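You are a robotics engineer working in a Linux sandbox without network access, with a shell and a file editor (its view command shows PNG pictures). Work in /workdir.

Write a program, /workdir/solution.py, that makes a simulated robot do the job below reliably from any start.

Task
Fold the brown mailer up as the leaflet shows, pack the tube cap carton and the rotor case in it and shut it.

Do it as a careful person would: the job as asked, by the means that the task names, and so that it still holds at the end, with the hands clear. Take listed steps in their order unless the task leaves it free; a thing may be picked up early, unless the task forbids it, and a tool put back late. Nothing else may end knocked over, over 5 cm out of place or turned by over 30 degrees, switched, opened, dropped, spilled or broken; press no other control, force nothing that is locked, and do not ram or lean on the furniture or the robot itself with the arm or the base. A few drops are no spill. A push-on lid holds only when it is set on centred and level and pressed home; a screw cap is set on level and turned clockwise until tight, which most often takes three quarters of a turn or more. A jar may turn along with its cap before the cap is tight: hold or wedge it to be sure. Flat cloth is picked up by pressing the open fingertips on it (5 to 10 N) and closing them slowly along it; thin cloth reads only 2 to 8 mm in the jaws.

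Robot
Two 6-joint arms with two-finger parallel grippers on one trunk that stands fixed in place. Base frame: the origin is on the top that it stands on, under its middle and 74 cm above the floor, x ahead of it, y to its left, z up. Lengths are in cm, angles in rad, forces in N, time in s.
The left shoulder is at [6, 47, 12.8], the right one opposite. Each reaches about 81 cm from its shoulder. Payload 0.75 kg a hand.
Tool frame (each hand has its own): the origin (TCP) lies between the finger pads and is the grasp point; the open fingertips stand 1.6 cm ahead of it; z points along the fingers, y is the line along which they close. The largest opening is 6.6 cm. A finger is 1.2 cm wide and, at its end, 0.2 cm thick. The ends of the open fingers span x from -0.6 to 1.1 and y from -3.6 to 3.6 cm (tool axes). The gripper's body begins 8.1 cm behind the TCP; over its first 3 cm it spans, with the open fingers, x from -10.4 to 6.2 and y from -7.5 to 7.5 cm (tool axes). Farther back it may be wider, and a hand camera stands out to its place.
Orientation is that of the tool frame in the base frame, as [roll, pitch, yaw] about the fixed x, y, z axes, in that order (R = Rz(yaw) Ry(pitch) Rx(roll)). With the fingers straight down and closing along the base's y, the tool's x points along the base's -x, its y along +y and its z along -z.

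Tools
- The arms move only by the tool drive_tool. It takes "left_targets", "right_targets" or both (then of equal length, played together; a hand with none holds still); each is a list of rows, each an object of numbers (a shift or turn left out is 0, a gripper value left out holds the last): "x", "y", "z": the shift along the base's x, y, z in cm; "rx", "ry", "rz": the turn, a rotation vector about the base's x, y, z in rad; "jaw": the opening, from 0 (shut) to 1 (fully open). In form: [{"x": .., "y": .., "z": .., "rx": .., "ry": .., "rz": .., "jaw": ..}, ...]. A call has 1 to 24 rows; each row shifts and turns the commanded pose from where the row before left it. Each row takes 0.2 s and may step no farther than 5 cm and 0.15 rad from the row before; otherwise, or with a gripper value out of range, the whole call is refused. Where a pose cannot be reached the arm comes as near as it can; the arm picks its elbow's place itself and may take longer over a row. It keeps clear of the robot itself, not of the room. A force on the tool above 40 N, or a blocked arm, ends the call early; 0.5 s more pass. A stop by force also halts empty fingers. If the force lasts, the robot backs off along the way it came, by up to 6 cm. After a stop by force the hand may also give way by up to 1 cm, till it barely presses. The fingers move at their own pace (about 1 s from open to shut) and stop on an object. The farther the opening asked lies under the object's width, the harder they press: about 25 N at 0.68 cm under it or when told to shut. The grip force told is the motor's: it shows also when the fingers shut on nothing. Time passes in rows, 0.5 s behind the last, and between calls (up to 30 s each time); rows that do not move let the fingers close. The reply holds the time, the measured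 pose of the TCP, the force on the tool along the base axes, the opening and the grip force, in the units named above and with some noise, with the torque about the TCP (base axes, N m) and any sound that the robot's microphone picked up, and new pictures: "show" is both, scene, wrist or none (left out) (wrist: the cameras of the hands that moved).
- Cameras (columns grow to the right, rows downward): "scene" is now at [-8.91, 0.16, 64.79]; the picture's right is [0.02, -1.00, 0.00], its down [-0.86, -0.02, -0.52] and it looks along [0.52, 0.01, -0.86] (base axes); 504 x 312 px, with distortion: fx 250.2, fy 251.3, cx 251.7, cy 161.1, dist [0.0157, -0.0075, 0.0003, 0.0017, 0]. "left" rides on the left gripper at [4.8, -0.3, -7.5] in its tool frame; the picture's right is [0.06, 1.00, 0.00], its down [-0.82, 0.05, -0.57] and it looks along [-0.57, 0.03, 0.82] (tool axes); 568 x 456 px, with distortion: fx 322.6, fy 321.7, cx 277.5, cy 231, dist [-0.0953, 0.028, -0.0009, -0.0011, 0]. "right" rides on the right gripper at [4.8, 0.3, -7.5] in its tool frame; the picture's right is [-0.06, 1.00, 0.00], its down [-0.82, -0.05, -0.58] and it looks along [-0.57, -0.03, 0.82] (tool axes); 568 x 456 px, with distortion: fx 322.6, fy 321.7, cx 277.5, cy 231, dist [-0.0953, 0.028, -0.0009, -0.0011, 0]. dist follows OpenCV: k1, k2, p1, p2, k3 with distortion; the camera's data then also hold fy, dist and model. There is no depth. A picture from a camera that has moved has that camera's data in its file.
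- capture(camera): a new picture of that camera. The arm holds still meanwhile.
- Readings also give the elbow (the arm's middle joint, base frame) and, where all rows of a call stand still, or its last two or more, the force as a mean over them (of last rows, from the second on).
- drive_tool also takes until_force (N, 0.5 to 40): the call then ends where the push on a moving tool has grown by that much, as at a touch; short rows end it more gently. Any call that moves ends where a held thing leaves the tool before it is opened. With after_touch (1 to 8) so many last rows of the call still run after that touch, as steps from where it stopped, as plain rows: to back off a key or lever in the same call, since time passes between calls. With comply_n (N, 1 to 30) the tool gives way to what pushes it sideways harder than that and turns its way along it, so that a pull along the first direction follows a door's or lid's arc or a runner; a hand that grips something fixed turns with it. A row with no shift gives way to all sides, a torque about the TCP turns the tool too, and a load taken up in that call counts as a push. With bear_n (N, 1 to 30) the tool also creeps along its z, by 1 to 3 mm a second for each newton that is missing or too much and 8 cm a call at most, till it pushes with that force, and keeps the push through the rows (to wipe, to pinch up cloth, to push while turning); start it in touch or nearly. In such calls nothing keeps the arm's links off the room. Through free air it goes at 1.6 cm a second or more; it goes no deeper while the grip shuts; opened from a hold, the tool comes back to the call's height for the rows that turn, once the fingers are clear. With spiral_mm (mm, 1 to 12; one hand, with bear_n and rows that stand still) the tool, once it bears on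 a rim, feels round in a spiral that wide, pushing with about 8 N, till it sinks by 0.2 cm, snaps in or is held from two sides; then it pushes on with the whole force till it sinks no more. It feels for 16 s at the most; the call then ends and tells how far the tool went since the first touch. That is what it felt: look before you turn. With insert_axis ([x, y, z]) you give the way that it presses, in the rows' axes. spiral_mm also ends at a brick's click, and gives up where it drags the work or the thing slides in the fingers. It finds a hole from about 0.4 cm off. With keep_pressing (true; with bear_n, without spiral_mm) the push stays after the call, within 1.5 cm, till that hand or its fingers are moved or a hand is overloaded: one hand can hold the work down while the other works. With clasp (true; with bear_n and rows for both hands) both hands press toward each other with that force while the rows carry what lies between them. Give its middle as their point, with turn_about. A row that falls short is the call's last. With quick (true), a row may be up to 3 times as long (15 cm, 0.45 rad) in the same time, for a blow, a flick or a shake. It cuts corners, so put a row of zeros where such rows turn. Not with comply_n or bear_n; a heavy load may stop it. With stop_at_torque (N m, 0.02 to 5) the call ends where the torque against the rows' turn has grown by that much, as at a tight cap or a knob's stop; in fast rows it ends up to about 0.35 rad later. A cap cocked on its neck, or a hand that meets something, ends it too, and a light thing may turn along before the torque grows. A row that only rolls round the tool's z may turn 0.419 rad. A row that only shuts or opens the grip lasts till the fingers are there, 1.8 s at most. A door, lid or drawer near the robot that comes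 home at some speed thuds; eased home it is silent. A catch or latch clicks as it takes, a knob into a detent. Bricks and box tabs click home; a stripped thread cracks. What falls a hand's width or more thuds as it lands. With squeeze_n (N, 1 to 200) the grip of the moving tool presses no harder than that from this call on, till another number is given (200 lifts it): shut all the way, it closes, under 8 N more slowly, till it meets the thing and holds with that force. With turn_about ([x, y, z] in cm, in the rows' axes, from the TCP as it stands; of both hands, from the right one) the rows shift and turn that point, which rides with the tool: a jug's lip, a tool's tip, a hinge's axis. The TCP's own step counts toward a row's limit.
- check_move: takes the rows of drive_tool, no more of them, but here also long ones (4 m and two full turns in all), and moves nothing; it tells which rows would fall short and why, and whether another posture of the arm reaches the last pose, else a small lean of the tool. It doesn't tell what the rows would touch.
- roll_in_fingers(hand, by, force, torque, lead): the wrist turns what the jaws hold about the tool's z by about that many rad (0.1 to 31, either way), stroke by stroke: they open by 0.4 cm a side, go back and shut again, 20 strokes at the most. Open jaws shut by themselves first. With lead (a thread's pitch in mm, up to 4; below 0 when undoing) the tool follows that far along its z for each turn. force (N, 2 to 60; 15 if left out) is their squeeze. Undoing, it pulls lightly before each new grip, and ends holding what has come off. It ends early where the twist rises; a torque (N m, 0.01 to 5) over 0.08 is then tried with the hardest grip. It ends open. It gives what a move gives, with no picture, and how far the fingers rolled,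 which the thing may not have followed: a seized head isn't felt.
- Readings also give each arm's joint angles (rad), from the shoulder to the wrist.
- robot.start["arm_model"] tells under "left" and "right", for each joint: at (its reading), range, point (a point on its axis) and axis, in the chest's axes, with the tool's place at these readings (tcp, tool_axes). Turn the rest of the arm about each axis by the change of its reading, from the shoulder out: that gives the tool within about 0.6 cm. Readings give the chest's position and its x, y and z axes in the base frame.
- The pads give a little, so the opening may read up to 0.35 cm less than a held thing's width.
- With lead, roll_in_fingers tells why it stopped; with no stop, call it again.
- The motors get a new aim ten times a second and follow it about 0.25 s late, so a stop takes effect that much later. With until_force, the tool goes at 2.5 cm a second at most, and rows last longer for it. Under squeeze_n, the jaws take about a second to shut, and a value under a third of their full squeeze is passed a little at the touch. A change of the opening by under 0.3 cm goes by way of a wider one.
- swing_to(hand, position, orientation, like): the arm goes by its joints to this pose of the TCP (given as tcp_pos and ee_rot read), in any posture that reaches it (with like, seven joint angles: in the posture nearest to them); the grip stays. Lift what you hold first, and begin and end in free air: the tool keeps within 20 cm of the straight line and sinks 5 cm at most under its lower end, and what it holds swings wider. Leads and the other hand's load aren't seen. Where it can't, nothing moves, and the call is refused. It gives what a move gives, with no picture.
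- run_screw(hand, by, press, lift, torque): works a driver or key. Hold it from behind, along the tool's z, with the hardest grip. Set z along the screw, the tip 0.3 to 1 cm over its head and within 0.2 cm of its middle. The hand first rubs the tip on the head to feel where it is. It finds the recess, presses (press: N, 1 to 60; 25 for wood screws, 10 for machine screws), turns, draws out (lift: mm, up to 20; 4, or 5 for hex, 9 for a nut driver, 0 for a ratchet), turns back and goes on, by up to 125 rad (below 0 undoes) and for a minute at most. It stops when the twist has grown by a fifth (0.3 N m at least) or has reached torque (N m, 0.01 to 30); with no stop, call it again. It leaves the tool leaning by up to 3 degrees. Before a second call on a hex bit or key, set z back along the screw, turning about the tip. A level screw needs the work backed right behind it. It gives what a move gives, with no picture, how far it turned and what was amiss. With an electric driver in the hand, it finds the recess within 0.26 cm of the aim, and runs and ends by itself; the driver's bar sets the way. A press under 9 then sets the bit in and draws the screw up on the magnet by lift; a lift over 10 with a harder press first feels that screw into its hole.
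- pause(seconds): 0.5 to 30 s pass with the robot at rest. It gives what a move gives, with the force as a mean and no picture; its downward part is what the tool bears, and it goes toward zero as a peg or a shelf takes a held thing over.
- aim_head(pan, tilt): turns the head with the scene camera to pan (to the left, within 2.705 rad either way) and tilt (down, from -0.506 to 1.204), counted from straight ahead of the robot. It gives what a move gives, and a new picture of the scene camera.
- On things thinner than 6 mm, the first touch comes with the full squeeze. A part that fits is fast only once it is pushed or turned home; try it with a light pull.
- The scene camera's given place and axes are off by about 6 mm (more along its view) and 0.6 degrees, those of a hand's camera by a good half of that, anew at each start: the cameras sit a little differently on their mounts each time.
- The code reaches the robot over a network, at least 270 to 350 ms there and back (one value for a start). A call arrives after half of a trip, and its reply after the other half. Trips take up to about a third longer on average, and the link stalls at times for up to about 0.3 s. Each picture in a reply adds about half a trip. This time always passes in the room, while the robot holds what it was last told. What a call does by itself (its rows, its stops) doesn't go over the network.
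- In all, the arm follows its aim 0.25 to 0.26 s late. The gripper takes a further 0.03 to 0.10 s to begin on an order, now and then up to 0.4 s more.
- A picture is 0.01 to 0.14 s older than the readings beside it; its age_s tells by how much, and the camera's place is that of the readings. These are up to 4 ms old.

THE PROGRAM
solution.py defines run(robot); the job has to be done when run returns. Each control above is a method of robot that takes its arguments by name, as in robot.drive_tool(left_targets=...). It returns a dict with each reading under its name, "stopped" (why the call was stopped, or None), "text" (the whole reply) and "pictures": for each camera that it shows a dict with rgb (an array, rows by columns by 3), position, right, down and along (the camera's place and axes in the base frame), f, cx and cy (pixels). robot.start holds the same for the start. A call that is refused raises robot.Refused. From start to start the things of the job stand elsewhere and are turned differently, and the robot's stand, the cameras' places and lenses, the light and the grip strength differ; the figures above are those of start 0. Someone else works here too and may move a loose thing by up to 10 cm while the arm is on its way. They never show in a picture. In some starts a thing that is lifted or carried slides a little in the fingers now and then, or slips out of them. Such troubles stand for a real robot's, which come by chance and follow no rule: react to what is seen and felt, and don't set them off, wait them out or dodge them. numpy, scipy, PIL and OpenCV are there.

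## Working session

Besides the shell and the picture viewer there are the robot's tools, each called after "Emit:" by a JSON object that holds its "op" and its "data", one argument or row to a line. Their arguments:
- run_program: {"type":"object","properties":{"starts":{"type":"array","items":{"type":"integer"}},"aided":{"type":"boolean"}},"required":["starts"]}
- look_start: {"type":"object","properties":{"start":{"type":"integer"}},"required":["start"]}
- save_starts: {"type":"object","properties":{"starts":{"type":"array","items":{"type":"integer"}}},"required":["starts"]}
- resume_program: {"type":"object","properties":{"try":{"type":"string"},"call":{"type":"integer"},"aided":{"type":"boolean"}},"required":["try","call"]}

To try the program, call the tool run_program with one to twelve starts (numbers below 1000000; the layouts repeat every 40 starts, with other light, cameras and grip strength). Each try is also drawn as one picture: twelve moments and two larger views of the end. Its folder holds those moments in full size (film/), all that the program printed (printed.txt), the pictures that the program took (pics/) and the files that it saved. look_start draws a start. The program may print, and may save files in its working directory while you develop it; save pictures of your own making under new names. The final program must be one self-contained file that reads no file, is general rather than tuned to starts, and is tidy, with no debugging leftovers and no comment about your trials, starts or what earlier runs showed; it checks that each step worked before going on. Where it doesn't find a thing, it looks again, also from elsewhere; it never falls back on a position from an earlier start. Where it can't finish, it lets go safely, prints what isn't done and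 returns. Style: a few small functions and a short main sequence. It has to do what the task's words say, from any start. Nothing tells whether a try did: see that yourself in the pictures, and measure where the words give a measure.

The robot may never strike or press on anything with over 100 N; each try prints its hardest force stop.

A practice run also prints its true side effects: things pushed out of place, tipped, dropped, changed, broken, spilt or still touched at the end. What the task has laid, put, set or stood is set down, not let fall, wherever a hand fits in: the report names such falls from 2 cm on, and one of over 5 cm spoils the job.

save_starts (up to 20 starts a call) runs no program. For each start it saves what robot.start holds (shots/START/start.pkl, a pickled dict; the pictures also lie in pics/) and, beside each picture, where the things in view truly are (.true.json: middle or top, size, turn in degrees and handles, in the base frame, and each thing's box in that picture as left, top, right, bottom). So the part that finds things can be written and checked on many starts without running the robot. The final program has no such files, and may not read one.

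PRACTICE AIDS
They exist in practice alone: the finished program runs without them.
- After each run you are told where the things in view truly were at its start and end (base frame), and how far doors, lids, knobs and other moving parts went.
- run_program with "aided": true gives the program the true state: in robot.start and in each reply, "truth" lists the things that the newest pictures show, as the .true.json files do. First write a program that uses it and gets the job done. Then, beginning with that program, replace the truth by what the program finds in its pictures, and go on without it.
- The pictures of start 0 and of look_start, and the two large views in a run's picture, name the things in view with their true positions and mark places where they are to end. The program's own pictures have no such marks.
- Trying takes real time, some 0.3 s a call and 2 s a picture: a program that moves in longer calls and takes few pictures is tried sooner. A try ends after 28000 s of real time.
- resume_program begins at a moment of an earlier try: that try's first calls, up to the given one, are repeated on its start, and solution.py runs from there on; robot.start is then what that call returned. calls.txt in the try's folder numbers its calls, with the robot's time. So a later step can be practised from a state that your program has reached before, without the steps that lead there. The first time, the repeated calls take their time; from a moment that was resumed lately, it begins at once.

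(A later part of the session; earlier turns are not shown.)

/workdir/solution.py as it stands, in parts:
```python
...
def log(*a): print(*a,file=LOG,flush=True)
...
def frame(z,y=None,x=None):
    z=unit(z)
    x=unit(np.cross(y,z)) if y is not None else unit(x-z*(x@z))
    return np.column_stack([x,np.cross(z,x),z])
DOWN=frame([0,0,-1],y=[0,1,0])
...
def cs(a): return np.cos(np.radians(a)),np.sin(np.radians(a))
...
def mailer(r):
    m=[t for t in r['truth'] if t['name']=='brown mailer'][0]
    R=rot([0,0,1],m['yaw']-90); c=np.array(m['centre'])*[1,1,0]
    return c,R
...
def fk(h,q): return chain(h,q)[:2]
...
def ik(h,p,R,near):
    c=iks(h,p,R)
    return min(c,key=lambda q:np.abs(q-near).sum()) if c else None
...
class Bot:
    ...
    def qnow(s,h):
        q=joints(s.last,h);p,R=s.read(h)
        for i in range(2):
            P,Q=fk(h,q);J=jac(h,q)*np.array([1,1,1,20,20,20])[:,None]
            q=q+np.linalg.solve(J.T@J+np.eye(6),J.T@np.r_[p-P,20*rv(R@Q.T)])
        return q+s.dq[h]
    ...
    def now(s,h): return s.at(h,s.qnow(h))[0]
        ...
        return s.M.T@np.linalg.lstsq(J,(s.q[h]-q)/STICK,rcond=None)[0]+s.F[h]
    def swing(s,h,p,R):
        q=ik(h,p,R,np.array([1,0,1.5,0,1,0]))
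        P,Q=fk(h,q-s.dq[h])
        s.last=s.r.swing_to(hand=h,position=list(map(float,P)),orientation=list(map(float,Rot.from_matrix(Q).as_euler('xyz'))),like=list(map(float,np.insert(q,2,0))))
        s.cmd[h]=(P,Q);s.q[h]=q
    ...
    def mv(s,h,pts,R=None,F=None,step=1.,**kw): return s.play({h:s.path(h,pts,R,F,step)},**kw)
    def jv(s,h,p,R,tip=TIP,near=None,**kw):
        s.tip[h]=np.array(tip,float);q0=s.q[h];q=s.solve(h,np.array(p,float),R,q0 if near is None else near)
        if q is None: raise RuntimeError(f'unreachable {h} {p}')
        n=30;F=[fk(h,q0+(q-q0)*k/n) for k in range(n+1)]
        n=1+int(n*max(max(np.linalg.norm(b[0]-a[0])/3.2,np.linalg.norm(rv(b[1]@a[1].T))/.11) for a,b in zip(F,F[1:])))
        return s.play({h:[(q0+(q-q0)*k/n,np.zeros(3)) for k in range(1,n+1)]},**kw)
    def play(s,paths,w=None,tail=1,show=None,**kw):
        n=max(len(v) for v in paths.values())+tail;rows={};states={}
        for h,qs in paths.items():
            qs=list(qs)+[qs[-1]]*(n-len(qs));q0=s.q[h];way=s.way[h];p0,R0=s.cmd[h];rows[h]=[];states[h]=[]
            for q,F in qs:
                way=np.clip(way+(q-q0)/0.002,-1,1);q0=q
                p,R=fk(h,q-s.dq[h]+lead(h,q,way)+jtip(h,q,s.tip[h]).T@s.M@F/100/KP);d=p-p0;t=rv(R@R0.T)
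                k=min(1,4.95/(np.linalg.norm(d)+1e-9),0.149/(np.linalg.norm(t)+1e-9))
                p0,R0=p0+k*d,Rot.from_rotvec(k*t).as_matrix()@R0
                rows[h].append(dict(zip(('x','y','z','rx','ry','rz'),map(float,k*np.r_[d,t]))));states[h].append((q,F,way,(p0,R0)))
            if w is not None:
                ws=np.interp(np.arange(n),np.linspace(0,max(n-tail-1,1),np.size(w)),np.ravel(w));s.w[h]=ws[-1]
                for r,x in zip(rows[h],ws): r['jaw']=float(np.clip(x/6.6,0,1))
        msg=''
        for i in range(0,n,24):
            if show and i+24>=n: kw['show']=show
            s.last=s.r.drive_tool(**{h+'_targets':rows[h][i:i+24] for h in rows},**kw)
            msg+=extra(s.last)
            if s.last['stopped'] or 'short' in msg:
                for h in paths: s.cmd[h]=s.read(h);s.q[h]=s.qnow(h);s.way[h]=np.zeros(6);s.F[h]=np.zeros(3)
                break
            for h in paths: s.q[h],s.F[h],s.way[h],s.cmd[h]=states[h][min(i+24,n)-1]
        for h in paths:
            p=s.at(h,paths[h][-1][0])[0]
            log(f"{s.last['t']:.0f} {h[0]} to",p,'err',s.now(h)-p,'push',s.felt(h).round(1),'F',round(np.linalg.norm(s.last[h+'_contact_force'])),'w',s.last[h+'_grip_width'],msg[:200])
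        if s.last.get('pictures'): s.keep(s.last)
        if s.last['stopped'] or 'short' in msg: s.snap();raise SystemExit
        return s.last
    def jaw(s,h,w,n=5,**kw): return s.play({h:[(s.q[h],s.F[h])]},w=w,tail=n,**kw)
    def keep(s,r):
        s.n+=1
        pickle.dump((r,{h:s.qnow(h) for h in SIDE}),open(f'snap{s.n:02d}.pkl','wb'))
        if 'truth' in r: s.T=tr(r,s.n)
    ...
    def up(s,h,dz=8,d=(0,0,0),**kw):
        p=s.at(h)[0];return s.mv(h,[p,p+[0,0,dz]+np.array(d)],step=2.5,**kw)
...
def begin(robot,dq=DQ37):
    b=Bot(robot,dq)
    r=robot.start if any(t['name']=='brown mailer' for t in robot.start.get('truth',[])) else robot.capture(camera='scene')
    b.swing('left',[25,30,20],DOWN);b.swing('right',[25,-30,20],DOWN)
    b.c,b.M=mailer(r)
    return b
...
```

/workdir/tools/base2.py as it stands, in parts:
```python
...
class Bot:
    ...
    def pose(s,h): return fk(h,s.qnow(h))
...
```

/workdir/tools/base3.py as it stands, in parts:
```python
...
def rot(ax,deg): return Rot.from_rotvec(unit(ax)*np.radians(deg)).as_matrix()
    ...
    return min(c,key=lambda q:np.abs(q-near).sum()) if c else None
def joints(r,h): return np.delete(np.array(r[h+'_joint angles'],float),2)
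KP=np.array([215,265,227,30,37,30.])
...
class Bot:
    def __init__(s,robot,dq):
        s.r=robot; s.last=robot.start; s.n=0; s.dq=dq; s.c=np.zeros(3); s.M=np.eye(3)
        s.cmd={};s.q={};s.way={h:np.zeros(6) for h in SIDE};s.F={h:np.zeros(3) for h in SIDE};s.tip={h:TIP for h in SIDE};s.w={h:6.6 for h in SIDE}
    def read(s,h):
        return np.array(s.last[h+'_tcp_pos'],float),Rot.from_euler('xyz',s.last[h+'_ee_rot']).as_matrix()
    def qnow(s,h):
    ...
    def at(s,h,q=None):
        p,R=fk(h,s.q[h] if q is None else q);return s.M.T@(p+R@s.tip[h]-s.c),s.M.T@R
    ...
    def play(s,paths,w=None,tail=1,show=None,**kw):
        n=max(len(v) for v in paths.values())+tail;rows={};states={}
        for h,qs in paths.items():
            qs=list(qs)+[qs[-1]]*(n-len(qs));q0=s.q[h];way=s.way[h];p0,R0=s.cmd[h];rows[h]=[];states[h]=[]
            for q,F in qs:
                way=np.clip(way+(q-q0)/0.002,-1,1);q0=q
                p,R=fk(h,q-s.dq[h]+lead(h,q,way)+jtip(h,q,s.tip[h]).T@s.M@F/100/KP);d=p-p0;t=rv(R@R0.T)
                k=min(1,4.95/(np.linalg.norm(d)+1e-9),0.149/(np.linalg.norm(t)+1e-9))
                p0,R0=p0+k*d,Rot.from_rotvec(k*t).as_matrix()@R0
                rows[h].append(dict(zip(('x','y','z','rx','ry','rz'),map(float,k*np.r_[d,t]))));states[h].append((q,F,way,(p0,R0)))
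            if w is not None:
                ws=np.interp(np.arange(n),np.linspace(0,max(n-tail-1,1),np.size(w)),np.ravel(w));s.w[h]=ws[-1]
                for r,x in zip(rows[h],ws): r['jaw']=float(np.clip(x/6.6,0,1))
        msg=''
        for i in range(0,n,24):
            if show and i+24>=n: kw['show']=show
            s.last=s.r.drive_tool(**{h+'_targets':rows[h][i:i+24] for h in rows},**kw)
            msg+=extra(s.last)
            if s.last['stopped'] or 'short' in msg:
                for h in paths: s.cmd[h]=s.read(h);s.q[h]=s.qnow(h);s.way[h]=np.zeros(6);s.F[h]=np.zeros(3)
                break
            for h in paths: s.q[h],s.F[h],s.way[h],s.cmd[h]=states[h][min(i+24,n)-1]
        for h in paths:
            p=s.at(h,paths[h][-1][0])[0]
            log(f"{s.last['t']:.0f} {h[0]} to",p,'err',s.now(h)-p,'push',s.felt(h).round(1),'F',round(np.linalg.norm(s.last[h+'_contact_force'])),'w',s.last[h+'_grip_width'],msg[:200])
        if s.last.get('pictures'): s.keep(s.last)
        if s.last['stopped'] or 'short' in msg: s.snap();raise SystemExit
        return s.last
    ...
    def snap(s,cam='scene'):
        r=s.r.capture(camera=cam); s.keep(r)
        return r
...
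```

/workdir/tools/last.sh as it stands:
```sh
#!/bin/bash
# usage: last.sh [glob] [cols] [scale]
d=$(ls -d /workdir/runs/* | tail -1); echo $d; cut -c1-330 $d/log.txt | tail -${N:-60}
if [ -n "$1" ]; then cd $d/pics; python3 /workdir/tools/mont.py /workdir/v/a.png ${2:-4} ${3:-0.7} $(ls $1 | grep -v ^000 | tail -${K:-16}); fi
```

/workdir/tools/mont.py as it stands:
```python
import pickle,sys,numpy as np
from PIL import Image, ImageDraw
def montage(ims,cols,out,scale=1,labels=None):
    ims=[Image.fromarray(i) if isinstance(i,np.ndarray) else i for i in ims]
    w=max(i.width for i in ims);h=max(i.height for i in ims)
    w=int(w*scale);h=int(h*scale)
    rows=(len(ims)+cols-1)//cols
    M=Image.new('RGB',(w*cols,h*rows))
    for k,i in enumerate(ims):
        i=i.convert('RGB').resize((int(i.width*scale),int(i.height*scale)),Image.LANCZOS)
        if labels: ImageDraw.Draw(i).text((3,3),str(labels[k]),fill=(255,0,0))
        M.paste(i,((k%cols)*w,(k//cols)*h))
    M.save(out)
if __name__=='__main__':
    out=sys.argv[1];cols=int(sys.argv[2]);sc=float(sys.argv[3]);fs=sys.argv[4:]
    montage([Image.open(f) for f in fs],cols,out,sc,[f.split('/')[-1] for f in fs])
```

```bash
cd /workdir
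cat > tools/geo.py <<'E'
# articulated mailer + hand model (box coords)
def _poly(*p): return np.array(p,float)
def _panels():
    P={'base':(None,None,None,_poly((5.16,8.33),(-5.16,8.33),(-5.16,-8.33),(5.16,-8.33))),
       'front':('base',(5.16,0),(1,0),_poly((5.16,8),(11,8),(11,1.05),(10.1,.5),(10.1,-.5),(11,-1.05),(11,-8),(5.16,-8))),
       'back':('base',(-5.16,0),(-1,0),_poly((-5.16,8),(-11.02,8),(-11.02,-8),(-5.16,-8))),
       'lid':('back',(-11.02,0),(-1,0),_poly((-11.02,7.35),(-20.98,7.35),(-20.98,-7.35),(-11.02,-7.35))),
       'flap':('lid',(-20.98,0),(-1,0),_poly((-20.98,6.9),(-24.6,6.85),(-25.8,6.2),(-26.3,5),(-26.3,-5),(-25.8,-6.2),(-24.6,-6.85),(-20.98,-6.9)))}
    for n,s in (('L',1),('R',-1)):
        ear=_poly((5.35,8),(10.8,8),(10.65,10.2),(9.2,12.7),(5.7,12.7),(5.35,12.35))
        P['fear'+n]=('front',(0,8*s),(0,s),ear*[1,s]);P['bear'+n]=('back',(0,8*s),(0,s),ear*[-1,s])
        P['outer'+n]=('base',(0,8.33*s),(0,s),_poly((5.2,8.33),(5.2,14.23),(-5.2,14.23),(-5.2,8.33))*[1,s])
        P['top'+n]=('outer'+n,(0,14.23*s),(0,s),_poly((4.85,14.23),(4.85,14.92),(-4.85,14.92),(-4.85,14.23))*[1,s])
        P['inner'+n]=('top'+n,(0,14.92*s),(0,s),_poly((4.85,14.92),(4.55,20.5),(-4.55,20.5),(-4.85,14.92))*[1,s])
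        P['wing'+n]=('lid',(0,7.2*s),(0,s),_poly((-11.3,7.2),(-11.9,9),(-12.9,10.3),(-14.2,11.3),(-15.7,12.1),(-18.6,12.1),(-20.4,7.2))*[1,s])
    return P
PANELS=_panels()
def place(name,A):
    """rotation and shift that carry the flat panel (mid-plane z=.15) to its place at the fold angles A"""
    parent,o,n,_=PANELS[name]
    if parent is None: return np.eye(3),np.zeros(3)
    R,t=place(parent,A);Q=rot([n[1],-n[0],0],A.get(name,0));o=np.array([*o,.15])
    return R@Q,t+R@(o-Q@o)
def on(name,A,u,v,z=0):
    R,t=place(name,A);return R@[u,v,.15+z]+t
def hand_points(w):
    g=lambda x,y,z,n:np.stack(np.meshgrid(*[np.linspace(a,b,k) for (a,b),k in zip((x,y,z),n)]),-1).reshape(-1,3)
    f=np.array([(x*(.6+.29*d),s*(w/2+y*(.2+.36*d)),1.6-d) for d in np.arange(0,7.7,.5) for x in (-1,0,1) for y in (0,1) for s in (-1,1)])
    body=np.vstack([g((-3,3),(-7.5,7.5),(-11.1,-8.1),(5,11,3)),g((3,6.2),(-2.2,2.2),(-10.5,-7.5),(3,4,3)),g((-12,-3),(-2.5,2.5),(-15,-10),(7,4,4)),g((-3,3),(-3,3),(-22,-11),(3,3,6))])
    return f,body
def panel_dist(name,A,X):
    R,t=place(name,A);L=(X-t)@R;poly=PANELS[name][3];a=poly;d=np.roll(poly,-1,0)-a
    r=L[:,None,:2]-a;k=np.clip((r*d).sum(-1)/(d*d).sum(-1),0,1);e=np.linalg.norm(r-k[...,None]*d,axis=-1).min(1)
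    ins=(((a[:,1]>L[:,1,None])!=(a[:,1]+d[:,1]>L[:,1,None]))&(r[...,0]<d[:,0]*r[...,1]/(d[:,1]+1e-12))).sum(1)%2==1
    return np.hypot(np.where(ins,0,e),L[:,2]-.15)-.15
E
cat > tools/dry.py <<'E'
"""kinematic dry run of solution.py: python3 tools/dry.py [snap.pkl]; reports reach + clearances (uses b.A fold angles)"""
import sys,pickle,numpy as np,os
from scipy.spatial.transform import Rotation as Rot
from scipy.spatial import cKDTree
src=open('/workdir/solution.py').read();os.makedirs('/tmp/dry',exist_ok=True)
start=pickle.load(open(sys.argv[1] if len(sys.argv)>1 else '/workdir/runs/026_start37/snap01.pkl','rb'));start=start[0] if isinstance(start,tuple) else start
os.chdir('/tmp/dry');G={};exec(src,G)
class Stub:
    class Refused(Exception): pass
    def __init__(s): s.start=start;s.pose={};s.q={};s.w={'left':6.6,'right':6.6};s.t=0
    def reply(s):
        r=dict(start);r.update(t=s.t,stopped=None,text='',pictures={})
        for h,(p,R) in s.pose.items():
            r[h+'_tcp_pos']=p;r[h+'_ee_rot']=Rot.from_matrix(R).as_euler('xyz');r[h+'_joint angles']=np.insert(s.q[h],2,0);r[h+'_grip_width']=max(s.w[h],.25) if s.w[h]>0 else (5.5 if s.sq<100 else .25)
        return r
    sq=200
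    def swing_to(s,hand,position,orientation,like):
        s.pose[hand]=(np.array(position),Rot.from_euler('xyz',orientation).as_matrix());s.q[hand]=G['ik'](hand,*s.pose[hand],np.delete(like,2));return s.reply()
    def drive_tool(s,left_targets=None,right_targets=None,squeeze_n=None,**kw):
        s.sq=squeeze_n or s.sq
        for h,rows in (('left',left_targets),('right',right_targets)):
            for r in rows or []:
                p,R=s.pose[h];s.pose[h]=(p+[r['x'],r['y'],r['z']],Rot.from_rotvec([r['rx'],r['ry'],r['rz']]).as_matrix()@R)
                q=G['ik'](h,*s.pose[h],s.q[h]);s.q[h]=s.q[h] if q is None else q
                if 'jaw' in r: s.w[h]=r['jaw']*6.6
        s.t+=.2*len(left_targets or right_targets)+.8;return s.reply()
    def capture(s,camera): return s.reply()
    def pause(s,seconds): return s.reply()
Bot=G['Bot'];play=Bot.play;out=[]
def pts(b,h,q,w):
    p,R=G['fk'](h,q);return [((x@R.T+p)-b.c)@b.M for x in G['hand_points'](w)]
def play2(b,paths,**kw):
    w0=dict(b.w);q0=dict(b.q);A0=dict(getattr(b,'Aprev',b.A));r=play(b,paths,**kw);A1=b.A;b.Aprev=dict(A1)
    for h,P in paths.items():
        m={};o=G['OTHER'][h];ot=cKDTree(np.vstack(pts(b,o,b.q[o],b.w[o])))
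        for i,(q,F) in enumerate(P):
            k=(i+1)/len(P);A={n:A0.get(n,0)+(A1.get(n,0)-A0.get(n,0))*k for n in A1}
            f,body=pts(b,h,q,w0[h]+(b.w[h]-w0[h])*k);W=np.vstack([f,body])@b.M.T+b.c
            c={'table':body[:,2].min(),'hand':ot.query(np.vstack([f,body]))[0].min()-.5,'post':np.hypot(W[:,0],W[:,1]).min()-4.5,'q5x10':abs(q[4])*3,'lim':10*min((q-G['LIMITS'][:,0]).min(),(G['LIMITS'][:,1]-q).min())}
            for n in G['PANELS']:
                if G['on'](n,A,*G['PANELS'][n][3].mean(0))[2]>.5:
                    c['B:'+n]=G['panel_dist'](n,A,body).min();c['f:'+n]=G['panel_dist'](n,A,f).min()+.7
            for n,x in c.items(): m[n]=min(m.get(n,99),x)
        bad={n:round(float(x-(.7 if n[:2]=='f:' else 0)),1) for n,x in m.items() if x<1}
        f=sys._getframe(1)
        while f.f_back and f.f_code.co_name in ('mv','jv','jaw','up','touch','turn','play2'): f=f.f_back
        if bad or '-v' in sys.argv: print(f'{b.last["t"]:.0f} {f.f_code.co_name}:{f.f_lineno} {h[0]}',b.at(h)[0].round(1),str(bad).replace("'",''))
    return r
Bot.play=play2
try: G['run'](Stub())
except Exception as e:
    import traceback;print(' < '.join(f'{f.name}:{f.lineno}' for f in traceback.extract_tb(e.__traceback__)[::-1]),repr(e)[:300])
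E
python3 - <<'E'
s=open('/workdir/tools/base3.py').read()
s=s.replace("s.cmd={};s.q={};","s.A={};s.cmd={};s.q={};")
open('/workdir/tools/base4.py','w').write(s+open('/workdir/tools/geo.py').read())
E
grep -n "clamp" runs/02[2-5]_start37/solution.py | grep -v def; sed -n '/^def run/,$p' runs/025_start37/solution.py
```

```text
runs/022_start37/solution.py:193:    clamp(b,'right',np.array([11,-3.,0]),U,50,N=24,P=25,show='wrist')
runs/022_start37/solution.py:195:    clamp(b,'right',np.array([2.5,-20.5,0]),-V,40,N=24,P=25,show='wrist',flip=-1)
runs/023_start37/solution.py:193:    clamp(b,h,np.array([11,-3.,0]),U,60,N=20,P=25)
runs/024_start37/solution.py:193:    clamp(b,h,np.array([11,-3.,0]),U,40,N=18,P=20)
runs/025_start37/solution.py:198:    clamp(b,h,np.array([11,-3.,0]),U,40,N=18,P=20)
def run(robot):
    b=begin(robot)
    h='right'
    clamp(b,h,np.array([11,-3.,0]),U,40,N=18,P=20)
    b.up(h,8,show='both');b.c,b.M=mailer(b.last)
    R=lean(35,-20,-U);v=-6
    b.jv(h,[13,v,7],R,[0,-2.2,1.6],w=4.4)
    b.hold('left',[3,3,.3],lean(-10,35,U),0,14)
    arc=lambda a,r:np.array([5.16+r*cs(a)[0],v,.15+r*cs(a)[1]])
    b.mv(h,[arc(25,7.5),arc(7,6.3),arc(7,5.2)])
    A=range(15,86,10)
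    b.mv(h,[arc(k,5.1) for k in A],F=[4*np.array([-cs(k)[1],0,cs(k)[0]]) for k in A],show='wrist')
    b.mv(h,[arc(k,5) for k in (70,50,35)],show='wrist')
    b.mv(h,[arc(35,8)]);b.up('left',15,d=[0,12,0],show='wrist');b.c,b.M=mailer(b.last)
    a0=b.T['front wall']['now']
    for a in (90,110,130):
        v=-2;R=lean(90-a0-10,0,-U)
        b.jv(h,arc(a0+5,9),R,w=3);b.mv(h,arc(a0+5,2.5));b.jaw(h,0,show='wrist')
        turn(b,h,np.array([5.16,0,.15]),-V,a-a0-10,F=-6*Z,show='wrist')
        turn(b,h,np.array([5.16,0,.15]),-V,-25,F=-2*Z,show='wrist')
        b.jaw(h,3.5,show='wrist');p,R=b.at(h);b.mv(h,p-7*R[:,2],show='wrist');b.c,b.M=mailer(b.last);a0=b.T['front wall']['now']
```

```bash
cd /workdir && cat >> tools/base4.py <<'E'
NAMES={'front wall':'front','back wall':'back','lid':'lid','tuck flap':'flap'}
for _k,_s in (('right','L'),('left','R')):
    NAMES.update({f'{_k} front ear':'fear'+_s,f'{_k} back ear':'bear'+_s,f'{_k} outer wall':'outer'+_s,f'{_k} wall top':'top'+_s,f'{_k} inner wall':'inner'+_s,f'{_k} lid wing':'wing'+_s})
def tr(r,n=0):
    T={t['name'].replace('brown mailer','').strip() or 'base':t for t in r['truth']}
    m=T.get('base');s=f"{m['centre']} y{m['yaw']:.0f} t{m['tilt']} " if m else ''
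    log(f'   #{n}',s,' '.join(f"{NAMES.get(k,k)}={t['now']:.0f}" for k,t in sorted(T.items()) if 'now' in t and abs(t['now'])>1.5))
    return T
def sync(b,cam=None):
    """take the mailer's pose and fold angles from the truth of the newest picture"""
    if cam: b.snap(cam)
    if DRY: return
    if 'base' in b.T: b.c,b.M=mailer({'truth':[b.T['base']]})
    b.A.update({NAMES[k]:t['now'] for k,t in b.T.items() if k in NAMES})
import sys
DRY='dry' in sys.argv[0] if sys.argv else False
class Hinge:
    def __init__(s,C,n,up=Z): s.C=np.array(C,float);s.n=np.array(n,float);s.up=np.array(up,float);s.ax=np.cross(s.n,s.up)
    def along(s,a): return s.n*cs(a)[0]+s.up*cs(a)[1]
    def normal(s,a): return s.along(a+90)
    def pt(s,a,r,off=0): return s.C+r*s.along(a)+off*s.normal(a)
    def hand(s,a,flip=1,side=0): return frame(-s.along(a)-np.tan(np.radians(side))*s.ax,y=flip*s.normal(a))
def grab(b,h,H,a0,L,ah=50,flip=1,side=0,depth=2.3,show=None):
    """take a panel that stands at a0 between the jaws, which come in at ah"""
    r=L-depth;psi=ah-a0;gap=lambda p:depth*cs(p)[1]
    mid=lambda a:H.pt(a,r)-H.normal(ah)*gap(ah-a)/2
    R=H.hand(ah,flip,side);w=gap(psi)+1.6
    b.jv(h,mid(a0)-5*R[:,2],R,w=w);b.mv(h,mid(a0),show=show)
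    b.jaw(h,gap(psi)+.3,n=1)
    A=np.linspace(a0,ah,6)[1:]
    b.mv(h,[mid(a) for a in A],w=[gap(psi)+.3,0],F=-2*Z,tail=3,show=show,squeeze_n=200)
def leave(b,h,w=3,d=6,**kw):
    b.jaw(h,w,n=2);p,R=b.at(h);b.mv(h,p-d*R[:,2],step=2,**kw)
def clamp(b,h,e,n,amax=40,N=18,P=20,flip=1,w=6.6,show=None,gap=.3,side=0):
    """e: edge point, n: outward normal. inner finger presses, outer finger lifts the edge"""
    ax=np.cross(n,Z);R0=frame(-Z-ax*np.tan(np.radians(side)),y=-n*flip);tip=np.array([0,flip*w/2,1.6])
    Rk=lambda a:rot(ax,a)@R0
    p=e-n*(w-gap)+.3*Z
    b.jv(h,p+5*Z,Rk(-4),tip,w=w)
    b.mv(h,p+Z,step=2,tail=0);b.mv(h,p,F=-6*Z,step=.4);p=b.now(h)
    b.mv(h,p,Rk(-3),F=-P*Z,tail=0)
    b.jaw(h,0,squeeze_n=N)
    w1=b.last[h+'_grip_width'];b.tip[h]=np.array([0,flip*w1/2,1.6]);p=b.at(h)[0]*Z+b.now(h)*[1,1,0]
    A=np.linspace(0,amax,14)
    b.mv(h,[p]*len(A),[Rk(k) for k in A],F=-P*Z,show=show)
    b.mv(h,p,F=-3*Z,tail=0)
    b.mv(h,[p+.5*Z,p-1.5*b.at(h)[1][:,2]+2*Z],w=[w1,w1+.4,6.6],squeeze_n=200);b.up(h,5,show=show)
E
cat tools/base4.py - > solution.py <<'E'
def run(robot):
    b=begin(robot);sync(b,'scene')
    clamp(b,'left',np.array([2.5,20.5,0]),V,45,flip=-1,show='wrist');sync(b);b.A['innerL']=20
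    clamp(b,'left',np.array([-16.3,12.1,0]),V,40,flip=-1,w=5.6,N=12,show='wrist');sync(b);b.A['wingL']=20
    b.jv('left',[0,25,18],DOWN)
    clamp(b,'right',np.array([2.5,-20.5,0]),-V,45,flip=1,show='wrist');sync(b);b.A['innerR']=20
    h='right'
    clamp(b,h,np.array([11,-3.,0]),U,45,show='wrist');sync(b)
    if DRY: b.A['front']=20
    H=Hinge([5.16,-3,.15],U)
    a0=b.A['front'];b.A['front']=50
    grab(b,h,H,a0,5.84,50,side=20,show='wrist')
    b.A['front']=135;A=np.linspace(50,135,16)[1:]
    b.mv(h,[H.pt(a,3.5) for a in A],[H.hand(a,1,np.interp(a,[50,100],[20,20])) for a in A],F=-6*Z,step=2,show='wrist')
    p=H.pt(135,3.5);A=np.linspace(135,90,8)[1:];W=[2.3*cs(135-a)[1]+1.1 for a in A]
    b.mv(h,[p+H.normal(a)*(w/2-.15) for a,w in zip(A,W)],[H.hand(a,1,20) for a in A],w=[.3]+W,F=-5*Z,step=2,show='wrist')
    b.tip[h]=np.array([0,-W[-1]/2,1.6]);b.A['front']=175
    b.mv(h,[H.pt(a,3.5,-.15) for a in (145,155,165,175)],F=[-f*Z for f in (6,8,10,14)],show='wrist')
    b.A['front']=100;b.mv(h,[H.pt(a,3.5,-.15) for a in (165,150,135,120,105,90)],w=[W[-1],6],show='wrist');b.up(h,8,show='both')
E
python3 tools/dry.py
```

```text
play:143 < play2:33 < jv:118 < clamp:268 < run:279 < <module>:50 KeyError('left_contact_force')
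```

```bash
cd /workdir && sed -i "s/r\[h+'_tcp_pos'\]=p;/r[h+'_contact_force']=[0,0,0];r[h+'_tcp_pos']=p;/" tools/dry.py && sed -i "s#/workdir/runs/026_start37/snap01.pkl#/workdir/shots/37/start.pkl#; s#^os.chdir#if 'truth' not in start:\n    import json;start['truth']=json.load(open('/workdir/shots/37/pics/000_scene.true.json'))['things']\nos.chdir#" tools/dry.py && python3 tools/dry.py
```

```text
21 clamp:268 l [-16.3   6.8   5.3] {post: 0.3}
22 clamp:269 l [-16.3   6.8   1.3] {post: 0.3}
24 clamp:269 l [-16.3   6.8   0.3] {post: 0.3}
25 clamp:270 l [-16.3   7.3  -0.2] {post: 0.3}
27 clamp:271 l [-16.3   7.3  -0.2] {post: 0.5}
31 clamp:274 l [-16.2   9.2  -0.2] {post: -2.2}
33 clamp:275 l [-16.2   9.2  -0.2] {post: -2.2}
34 clamp:276 l [-16.2   8.2   3. ] {post: -3.1}
36 clamp:276 l [-16.2   8.2   8. ] {post: -3.1}
39 run:281 l [-0. 25. 18.] {post: -0.5}
82 grab:257 r [11.9 -4.7  4.6] {f:front: -0.1, f:fearR: 0.3}
84 grab:257 r [ 8.9 -3.   1. ] {f:front: -0.1}
85 grab:258 r [ 8.9 -3.   1. ] {f:front: 0.0}
88 grab:260 r [ 7.4 -3.   2.9] {f:front: -0.1}
92 run:290 r [ 2.7 -3.   2.6] {f:front: -0.1}
95 run:292 r [ 1.5 -3.   2.6] {f:front: -0.1}
97 run:294 r [ 1.7 -3.   0.6] {f:front: -0.1}
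100 run:295 r [ 5.3 -3.   3.7] {f:front: -0.1}
```

```bash
cd /workdir && sed -i "s/w=5.6,N=12,show/w=5.6,N=12,side=25,show/; s/b.jv('left',\[0,25,18\],DOWN)/b.jv('left',[0,28,18],DOWN)/" solution.py && python3 tools/dry.py | grep -v "{f:"
```

```text
(no output)
```

Emit:
{"op": "run_program", "data": {
  "starts": [37],
  "aided": true
}}

```text
start 37: the program ran to its end; ended at 23 s after 10 calls; force stops 1, the hardest at 40 N; side effects: mailer right inner is still touched; picture: runs/028_start37/film.png
truly, at the start (base frame, cm): brown mailer middle [22.7, 2.4, 0.2], turned 95.0 degrees; tube cap carton middle [18.8, 30.3, 0.9], turned 23.0 degrees; brown mailer inside top [22.3, 2.3, 0.3], turned 95.0 degrees; rotor case middle [18.2, -29.6, 0.9], turned 30.0 degrees; brown mailer left wall top middle [24.0, -12.2, 0.2], turned to -0.0 degrees (shut 90.0, open 0.0); brown mailer left outer wall middle [23.7, -8.9, 0.2], turned to -0.0 degrees (shut 90.0, open 0.0); brown mailer left inner wall middle [24.3, -15.3, 0.2], turned to -0.0 degrees (shut 90.0, open 0.0); brown mailer left front ear middle [31.6, -7.1, 0.2], turned to -0.0 degrees (shut 90.0, open 0.0); brown mailer left back ear middle [15.7, -8.6, 0.2], turned to 0.0 degrees (shut 90.0, open 0.0); brown mailer front wall middle [30.7, 3.1, 0.2], turned to 0.0 degrees (shut 90.0, open 0.0); brown mailer right front ear middle [29.7, 13.3, 0.2], turned to -0.0 degrees (shut 90.0, open 0.0); brown mailer back wall middle [14.6, 1.6, 0.2], turned to -0.0 degrees (shut 90.0, open 0.0); brown mailer right outer wall middle [21.7, 13.6, 0.2], turned to -0.0 degrees (shut 90.0, open 0.0); brown mailer right wall top middle [21.4, 16.9, 0.2], turned to -0.0 degrees (shut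 90.0, open 0.0); brown mailer right inner wall middle [21.1, 20.1, 0.2], turned to -0.0 degrees (shut 90.0, open 0.0); brown mailer left lid wing middle [7.6, -8.4, 0.2], turned to 0.0 degrees (shut 90.0, open 0.0)
truly, at the end (base frame, cm): brown mailer middle [22.7, 2.7, 0.2], turned 96.0 degrees; tube cap carton middle [18.8, 30.3, 0.9], turned 23.0 degrees; brown mailer inside top [22.3, 2.6, 0.3], turned 96.0 degrees; rotor case middle [18.2, -29.6, 0.9], turned 30.0 degrees; brown mailer right inner wall middle [21.0, 20.2, 1.0], turned to 17.2 degrees (shut 90.0, open 0.0); brown mailer right wall top middle [21.3, 17.2, 0.2], turned to -0.3 degrees (shut 90.0, open 0.0); brown mailer right outer wall middle [21.6, 13.9, 0.2], turned to -0.0 degrees (shut 90.0, open 0.0); brown mailer right front ear middle [29.6, 13.6, 0.2], turned to 0.0 degrees (shut 90.0, open 0.0); brown mailer right back ear middle [13.8, 12.1, 0.2], turned to -0.0 degrees (shut 90.0, open 0.0); brown mailer front wall middle [30.7, 3.5, 0.2], turned to 0.0 degrees (shut 90.0, open 0.0); brown mailer back wall middle [14.6, 1.9, 0.2], turned to -0.0 degrees (shut 90.0, open 0.0); brown mailer right lid wing middle [5.8, 10.4, 0.2], turned to 0.0 degrees (shut 90.0, open 0.0); brown mailer left inner wall middle [24.5, -15.0, 0.2], turned to -0.0 degrees (shut 90.0, open 0.0); brown mailer lid middle [6.7, 1.1, 0.2], turned to 0.0 degrees (shut 90.0, open 0.0); brown mailer left wall top middle [24.1, -11.9, 0.2], turned to -0.0 degrees (shut 90.0, open 0.0); brown mailer left front ear middle [31.6, -6.7, 0.2], turned to 0.0 degrees (shut 90.0, open 0.0)
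truly, parts that move: brown mailer left wall top turns from 90 (shut) to 0 (open) degrees: -0 at the start, -0 to -0 on the way, -0 at the end; brown mailer left outer wall turns from 90 (shut) to 0 (open) degrees: -0 at the start, -0 to -0 on the way, 0 at the end; brown mailer left inner wall turns from 90 (shut) to 0 (open) degrees: -0 at the start, -0 to -0 on the way, -0 at the end; brown mailer left front ear turns from 90 (shut) to 0 (open) degrees: -0 at the start, -0 to -0 on the way, 0 at the end; brown mailer left back ear turns from 90 (shut) to 0 (open) degrees: 0 at the start, 0 to 0 on the way, 0 at the end; brown mailer front wall turns from 90 (shut) to 0 (open) degrees: 0 at the start, 0 to 0 on the way, 0 at the end; brown mailer right front ear turns from 90 (shut) to 0 (open) degrees: -0 at the start, -0 to -0 on the way, 0 at the end; brown mailer back wall turns from 90 (shut) to 0 (open) degrees: -0 at the start, -0 to -0 on the way, -0 at the end
```

```bash
cd /workdir && N=200 tools/last.sh | grep -E "#|stop|short| w [0-5]\.[0-9]* *$" | cut -c1-130 | tail -50
```

```text
   #1 [22.7, 2.4, 0.2] y95 t0  
18 l to [ 2.33 14.55  0.39] err [-0.25  0.52 -0.11] push [ -0.4  -3.  -21.9] F 17 w 5.34 
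22 l to [ 2.08 15.7   0.35] err [ 0.09 -0.16  0.27] push [0. 0. 0.] F 3 w 5.76 stopped in row 15 (left hand): the force on the too
   #2 [22.7, 2.7, 0.2] y96 t0  innerL=17
   #3 [22.7, 2.7, 0.2] y96 t0  innerL=17
```

```bash
cd /workdir && sed -i "s/V,45,flip=-1,show/V,45,N=12,P=13,flip=-1,show/; s/-V,45,flip=1,show/-V,45,N=12,P=13,flip=1,show/; s/w=5.6,N=12,side/w=5.6,N=11,P=12,side/; s/U,45,show/U,42,show/" solution.py && cat > tools/l.sh <<'E'
#!/bin/bash
# compact log: each truth line with the move before it
d=$(ls -d /workdir/runs/* | tail -1); echo $d; tail -3 $d/printed.txt 2>/dev/null | cut -c1-250
python3 - $d <<'P'
import sys,re,os
L=[l.rstrip() for l in open(sys.argv[1]+'/log.txt')];out=[];prev={}
for i,l in enumerate(L):
    if l.startswith('   #'):
        t=l.split();keep=[]
        for x in t:
            if '=' in x:
                k,v=x.split('=')
                if prev.get(k)==v: continue
                prev[k]=v
            keep.append(x)
        m=L[i-1] if i and not L[i-1].startswith('   #') else ''
        m=re.sub(r'-?\d+\.\d+',lambda x:f'{float(x[0]):.1f}',re.sub(r' +',' ',re.sub(r' to \[.*?\]','',m))).replace('[ ','[').replace(' ]',']')
        out.append(m[:150]+' '+' '.join(keep).replace(', 0.2]',']'))
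    elif 'stop' in l or 'short' in l or l.startswith('*'): out.append(l[:260])
print('\n'.join(out[-int(os.environ.get('N',45)):]))
P
if [ -n "$1" ]; then cd $d/pics; python3 /workdir/tools/mont.py /workdir/v/a.png ${2:-4} ${3:-0.7} $(ls $1 | grep -v ^000 | tail -${K:-16}); fi
E
chmod +x tools/l.sh
```

```text
(no output)
```

Emit:
{"op": "run_program", "data": {
  "starts": [37],
  "aided": true
}}

```text
start 37: the program ran to its end; ended at 73 s after 30 calls; force stops 0; side effects: none; picture: runs/029_start37/film.png
truly, at the start (base frame, cm): brown mailer middle [22.7, 2.4, 0.2], turned 95.0 degrees; tube cap carton middle [18.8, 30.3, 0.9], turned 23.0 degrees; brown mailer inside top [22.3, 2.3, 0.3], turned 95.0 degrees; rotor case middle [18.2, -29.6, 0.9], turned 30.0 degrees; brown mailer left wall top middle [24.0, -12.2, 0.2], turned to -0.0 degrees (shut 90.0, open 0.0); brown mailer left outer wall middle [23.7, -8.9, 0.2], turned to -0.0 degrees (shut 90.0, open 0.0); brown mailer left inner wall middle [24.3, -15.3, 0.2], turned to -0.0 degrees (shut 90.0, open 0.0); brown mailer left front ear middle [31.6, -7.1, 0.2], turned to -0.0 degrees (shut 90.0, open 0.0); brown mailer left back ear middle [15.7, -8.6, 0.2], turned to 0.0 degrees (shut 90.0, open 0.0); brown mailer front wall middle [30.7, 3.1, 0.2], turned to 0.0 degrees (shut 90.0, open 0.0); brown mailer right front ear middle [29.7, 13.3, 0.2], turned to -0.0 degrees (shut 90.0, open 0.0); brown mailer back wall middle [14.6, 1.6, 0.2], turned to -0.0 degrees (shut 90.0, open 0.0); brown mailer right outer wall middle [21.7, 13.6, 0.2], turned to -0.0 degrees (shut 90.0, open 0.0); brown mailer right wall top middle [21.4, 16.9, 0.2], turned to -0.0 degrees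 (shut 90.0, open 0.0); brown mailer right inner wall middle [21.1, 20.1, 0.2], turned to -0.0 degrees (shut 90.0, open 0.0); brown mailer left lid wing middle [7.6, -8.4, 0.2], turned to 0.0 degrees (shut 90.0, open 0.0)
truly, at the end (base frame, cm): brown mailer middle [22.7, 2.6, 0.2], turned 94.0 degrees; tube cap carton middle [18.8, 30.3, 0.9], turned 23.0 degrees; brown mailer inside top [22.3, 2.6, 0.3], turned 94.0 degrees; rotor case middle [18.2, -29.6, 0.9], turned 30.0 degrees; brown mailer left inner wall middle [24.0, -14.9, 1.2], turned to 21.2 degrees (shut 90.0, open 0.0); brown mailer left wall top middle [23.8, -11.9, 0.2], turned to -0.3 degrees (shut 90.0, open 0.0); brown mailer left outer wall middle [23.5, -8.6, 0.2], turned to -0.0 degrees (shut 90.0, open 0.0); brown mailer left front ear middle [31.4, -7.0, 0.2], turned to 0.0 degrees (shut 90.0, open 0.0); brown mailer left back ear middle [15.5, -8.2, 0.2], turned to 0.0 degrees (shut 90.0, open 0.0); brown mailer front wall middle [30.7, 3.2, 0.2], turned to 0.0 degrees (shut 90.0, open 0.0); brown mailer back wall middle [14.6, 2.0, 0.2], turned to -0.0 degrees (shut 90.0, open 0.0); brown mailer left lid wing middle [7.4, -7.9, 0.2], turned to 0.0 degrees (shut 90.0, open 0.0); brown mailer right inner wall middle [21.3, 20.2, 1.2], turned to 20.8 degrees (shut 90.0, open 0.0); brown mailer right wall top middle [21.6, 17.2, 0.2], turned to -0.2 degrees (shut 90.0, open 0.0); brown mailer lid middle [6.7, 1.4, 0.2], turned to 0.0 degrees (shut 90.0, open 0.0); brown mailer right outer wall middle [21.8, 13.9, 0.2], turned to 0.0 degrees (shut 90.0, open 0.0)
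truly, parts that move: brown mailer left wall top turns from 90 (shut) to 0 (open) degrees: -0 at the start, -0.3 to 1.8 on the way, -0.3 at the end; brown mailer left outer wall turns from 90 (shut) to 0 (open) degrees: -0 at the start, -0.2 to -0 on the way, -0 at the end; brown mailer left inner wall turns from 90 (shut) to 0 (open) degrees: -0 at the start, -0 to 48.5 on the way, 21.2 at the end; brown mailer left front ear turns from 90 (shut) to 0 (open) degrees: -0 at the start, -0 to -0 on the way, 0 at the end; brown mailer left back ear turns from 90 (shut) to 0 (open) degrees: 0 at the start, 0 to 0 on the way, 0 at the end; brown mailer front wall turns from 90 (shut) to 0 (open) degrees: 0 at the start, 0 to 0 on the way, 0 at the end; brown mailer right front ear turns from 90 (shut) to 0 (open) degrees: -0 at the start, -0 to -0 on the way, 0 at the end; brown mailer back wall turns from 90 (shut) to 0 (open) degrees: -0 at the start, -0.1 to -0 on the way, -0 at the end
```

```bash
cd /workdir && tools/l.sh
```

```text
/workdir/runs/029_start37
 #1 [22.7, 2.4] y95 t0
21 l err [-0.0 -0.2 0.1] push [0.4 2.3 -12.6] F 29 w 5.4 #2 [22.7, 2.8] y96 t0 innerL=46
27 l err [0.0 -0.1 -0.1] push [-0.4 0.7 0.4] F 4 w 6.6 #3 [22.7, 2.8] y96 t0 innerL=21
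45 l err [0.0 -0.2 0.2] push [0. -1.1 -9.4] F 32 w 4.3 #4 [22.7, 2.6] y95 t0 wingL=42
50 l err [0.1 -0.1 0.0] push [-0.3 -0.1 0.3] F 4 w 6.6 #5 [22.7, 2.6] y95 t0 wingL=18
70 r err [-0.0 0.1 -0.1] push [0.3 0.3 -9.7] F 26 w 5.8 #6 [22.7, 2.4] y94 t0 innerR=48 topR=2
72 r to [  2.08 -14.9    0.29] err [-0.04  0.12 -0.28] push [0. 0. 0.] F 1 w 4.48 stopped in row 3 (right hand): the held thing left the tool; the commanded pose is now the measured one
72 r err [-0.0 0.1 -0.3] push [0. 0. 0.] F 1 w 4.5 stopped in row 3 (right hand): the held thing left the tool; the commanded pose is now the measured #7 [22.7, 2.6] y94 t0 innerR=21
```

```bash
cd /workdir && python3 - <<'E'
s=open('tools/base4.py').read()
s=s.replace("""    b.mv(h,p,F=-3*Z,tail=0)
    b.mv(h,[p+.5*Z,p-1.5*b.at(h)[1][:,2]+2*Z],w=[w1,w1+.4,6.6],squeeze_n=200);b.up(h,5,show=show)
""","""    w1=b.last[h+'_grip_width'];b.mv(h,p,F=-3*Z,tail=0)
    b.mv(h,[p+.6*Z,p-1.5*b.at(h)[1][:,2]+2*Z,p+7*Z],w=[min(6.6,w1+.4),6.6,6.6,6.6],step=2,squeeze_n=200,show=show)
""")
s=s.replace("""        if s.last['stopped'] or 'short' in msg: s.snap();raise SystemExit
""","""        if s.last['stopped'] and 'left the tool' in s.last['stopped']:
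            kw.pop('show',None);return s.play({h:P[-1:] for h,P in paths.items()},w=None if w is None else np.ravel(w)[-1],tail=3,show=show,**kw)
        if s.last['stopped'] or 'short' in msg: s.snap();raise SystemExit
""")
open('tools/base4.py','w').write(s)
r=open('solution.py').read();r=r[r.index('def run'):].split('\n')
r=[l for l in r if not any(k in l for k in ("clamp(b,'","b.jv('left'"))]
open('solution.py','w').write(s+'\n'.join(r))
E
tail -2 runs/029_start37/calls.txt
```

```text
29 72.2 s drive_tool
30 72.5 s capture
```

Emit:
{"op": "resume_program", "data": {
  "try": "029_start37",
  "call": 30,
  "aided": true
}}

```text
start 37: the program ran to its end; ended at 129 s after 21 calls; force stops 0; side effects: none; picture: runs/030_start37/film.png
truly, at the start (base frame, cm): brown mailer middle [22.7, 2.4, 0.2], turned 95.0 degrees; tube cap carton middle [18.8, 30.3, 0.9], turned 23.0 degrees; brown mailer inside top [22.3, 2.3, 0.3], turned 95.0 degrees; rotor case middle [18.2, -29.6, 0.9], turned 30.0 degrees; brown mailer left wall top middle [24.0, -12.2, 0.2], turned to -0.0 degrees (shut 90.0, open 0.0); brown mailer left outer wall middle [23.7, -8.9, 0.2], turned to -0.0 degrees (shut 90.0, open 0.0); brown mailer left inner wall middle [24.3, -15.3, 0.2], turned to -0.0 degrees (shut 90.0, open 0.0); brown mailer left front ear middle [31.6, -7.1, 0.2], turned to -0.0 degrees (shut 90.0, open 0.0); brown mailer left back ear middle [15.7, -8.6, 0.2], turned to 0.0 degrees (shut 90.0, open 0.0); brown mailer front wall middle [30.7, 3.1, 0.2], turned to 0.0 degrees (shut 90.0, open 0.0); brown mailer right front ear middle [29.7, 13.3, 0.2], turned to -0.0 degrees (shut 90.0, open 0.0); brown mailer back wall middle [14.6,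 1.6, 0.2], turned to -0.0 degrees (shut 90.0, open 0.0); brown mailer right outer wall middle [21.7, 13.6, 0.2], turned to -0.0 degrees (shut 90.0, open 0.0); brown mailer right wall top middle [21.4, 16.9, 0.2], turned to -0.0 degrees (shut 90.0, open 0.0); brown mailer right inner wall middle [21.1, 20.1, 0.2], turned to -0.0 degrees (shut 90.0, open 0.0); brown mailer left lid wing middle [7.6, -8.4, 0.2], turned to 0.0 degrees (shut 90.0, open 0.0)
truly, at the end (base frame, cm): brown mailer middle [20.3, 2.4, 0.2], turned 93.0 degrees; tube cap carton middle [18.8, 30.3, 0.9], turned 23.0 degrees; brown mailer inside top [19.9, 2.4, 0.3], turned 93.0 degrees; rotor case middle [18.2, -29.6, 0.9], turned 30.0 degrees; brown mailer front wall middle [28.3, 2.7, 1.0], turned to 17.3 degrees (shut 90.0, open 0.0); brown mailer left front ear middle [28.6, -7.5, 1.0], turned to 0.0 degrees (shut 90.0, open 0.0); brown mailer left outer wall middle [20.8, -8.9, 0.2], turned to 0.1 degrees (shut 90.0, open 0.0); brown mailer right front ear middle [27.7, 13.0, 1.0], turned to 0.1 degrees (shut 90.0, open 0.0); brown mailer left wall top middle [21.0, -12.2, 0.2], turned to -0.3 degrees (shut 90.0, open 0.0); brown mailer back wall middle [12.2, 2.0, 0.2], turned to -0.0 degrees (shut 90.0, open 0.0); brown mailer left inner wall middle [21.1, -15.2, 1.2], turned to 21.1 degrees (shut 90.0, open 0.0); brown mailer right outer wall middle [19.8, 13.7, 0.2], turned to 0.0 degrees (shut 90.0, open 0.0); brown mailer right inner wall middle [19.5, 20.0, 1.2], turned to 20.7 degrees (shut 90.0, open 0.0); brown mailer left back ear middle [12.8, -8.2, 0.2], turned to 0.1 degrees (shut 90.0, open 0.0); brown mailer right wall top middle [19.7, 16.9, 0.2], turned to -0.2 degrees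 (shut 90.0, open 0.0); brown mailer right back ear middle [11.9, 12.3, 0.2], turned to 0.4 degrees (shut 90.0, open 0.0)
truly, parts that move: brown mailer left wall top turns from 90 (shut) to 0 (open) degrees: -0 at the start, -0.3 to 1.8 on the way, -0.3 at the end; brown mailer left outer wall turns from 90 (shut) to 0 (open) degrees: -0 at the start, -0.2 to 0.3 on the way, 0.1 at the end; brown mailer left inner wall turns from 90 (shut) to 0 (open) degrees: -0 at the start, -0 to 48.5 on the way, 21.1 at the end; brown mailer left front ear turns from 90 (shut) to 0 (open) degrees: -0 at the start, -0 to -0 on the way, 0 at the end; brown mailer left back ear turns from 90 (shut) to 0 (open) degrees: 0 at the start, 0 to 0.1 on the way, 0.1 at the end; brown mailer front wall turns from 90 (shut) to 0 (open) degrees: 0 at the start, 0 to 42.6 on the way, 17.3 at the end; brown mailer right front ear turns from 90 (shut) to 0 (open) degrees: -0 at the start, -0 to 0.1 on the way, 0.1 at the end; brown mailer back wall turns from 90 (shut) to 0 (open) degrees: -0 at the start, -0.1 to 0.2 on the way, -0 at the end
```

```bash
cd /workdir && tools/l.sh
```

```text
/workdir/runs/030_start37
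 #1 [22.7, 2.6] y94 t0 innerR=21 innerL=21 wingL=18
96 r err [-0.3 -0.2 0.0] push [1.8 1.6 -13.8] F 28 w 5.6 #2 [22.4, 2.5] y93 t0 front=43
98 r to [ 5.17 -3.09  0.3 ] err [-0.24 -0.17 -0.25] push [0. 0. 0.] F 1 w 3.46 stopped in row 4 (right hand): the held thing left the tool; the commanded pose is now the measured one
102 r err [0.3 0.5 1.0] push [-0.4 0.2 0.1] F 4 w 6.6 #3 [22.7, 2.5] y94 t0 front=17
109 r err [0.3 0.3 0.9] push [-1.4 -0. -2.9] F 13 w 2.9 #4 [22.7, 2.5] y94 t0
113 r err [0.2 0.4 0.7] push [-0.7 -1.2 -1.7] F 12 w 0.0 #5 [20.2, 2.3] y92 t0
117 r err [-0.1 -0.0 0.0] push [-1.3 -2.7 -2.] F 3 w 0.0 #6 [20.2, 2.3] y92 t0
121 r err [0.0 -0.2 0.4] push [0.8 3.9 -11.9] F 7 w 2.7 #7 [20.2, 2.3] y92 t0
123 r err [-0.3 -0.7 -0.1] push [2.1 7.9 -18.1] F 16 w 2.7 #8 [20.2, 2.3] y92 t0
126 r err [0.3 0.3 1.1] push [1.3 4. -7.8] F 7 w 6.0 #9 [20.3, 2.4] y93 t0
128 r err [0.4 0.3 1.2] push [1.2 4. -5.3] F 4 w 6.0 #10 [20.3, 2.4] y93 t0
```

```bash
cd /workdir
python3 - <<'E'
s=open('tools/base4.py').read()
s=s.replace("""    w1=b.last[h+'_grip_width'];b.mv(h,p,F=-3*Z,tail=0)
    b.mv(h,[p+.6*Z,p-1.5*b.at(h)[1][:,2]+2*Z,p+7*Z],w=[min(6.6,w1+.4),6.6,6.6,6.6],step=2,squeeze_n=200,show=show)
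""","""    w1=min(6.6,b.last[h+'_grip_width']+.5)
    b.mv(h,[p+.3*Z,p-1.5*b.at(h)[1][:,2]+2*Z,p+7*Z],w=w1,step=2,squeeze_n=200,show=show)
""")
s=s.replace("s.A={};s.cmd","s.dirty=set();s.A={};s.cmd")
s=s.replace("for h in paths: s.cmd[h]=s.read(h);","for h in paths: s.dirty.add(h);s.cmd[h]=s.read(h);")
s=s.replace("""        s.tip[h]=np.array(tip,float);q0""","""        if h in s.dirty: s.dirty.remove(h);s.swing(h,*fk(h,s.qnow(h)),s.q[h])
        s.tip[h]=np.array(tip,float);q0""")
s=s.replace("""    def swing(s,h,p,R):
        q=ik(h,p,R,np.array([1,0,1.5,0,1,0]))""","""    def swing(s,h,p,R,near=np.array([1,0,1.5,0,1,0])):
        q=ik(h,p,R,near)""")
open('tools/base4.py','w').write(s)
r=open('solution.py').read();r=r[r.index('def run'):].split('\n')
r=[l for l in r if not any(k in l for k in ("clamp(b,",))]
open('solution.py','w').write(s+'\n'.join(r))
E
awk '$2>100 && $2<108' runs/030_start37/calls.txt
```

```text
42 102.1 s drive_tool
43 106.7 s drive_tool
```

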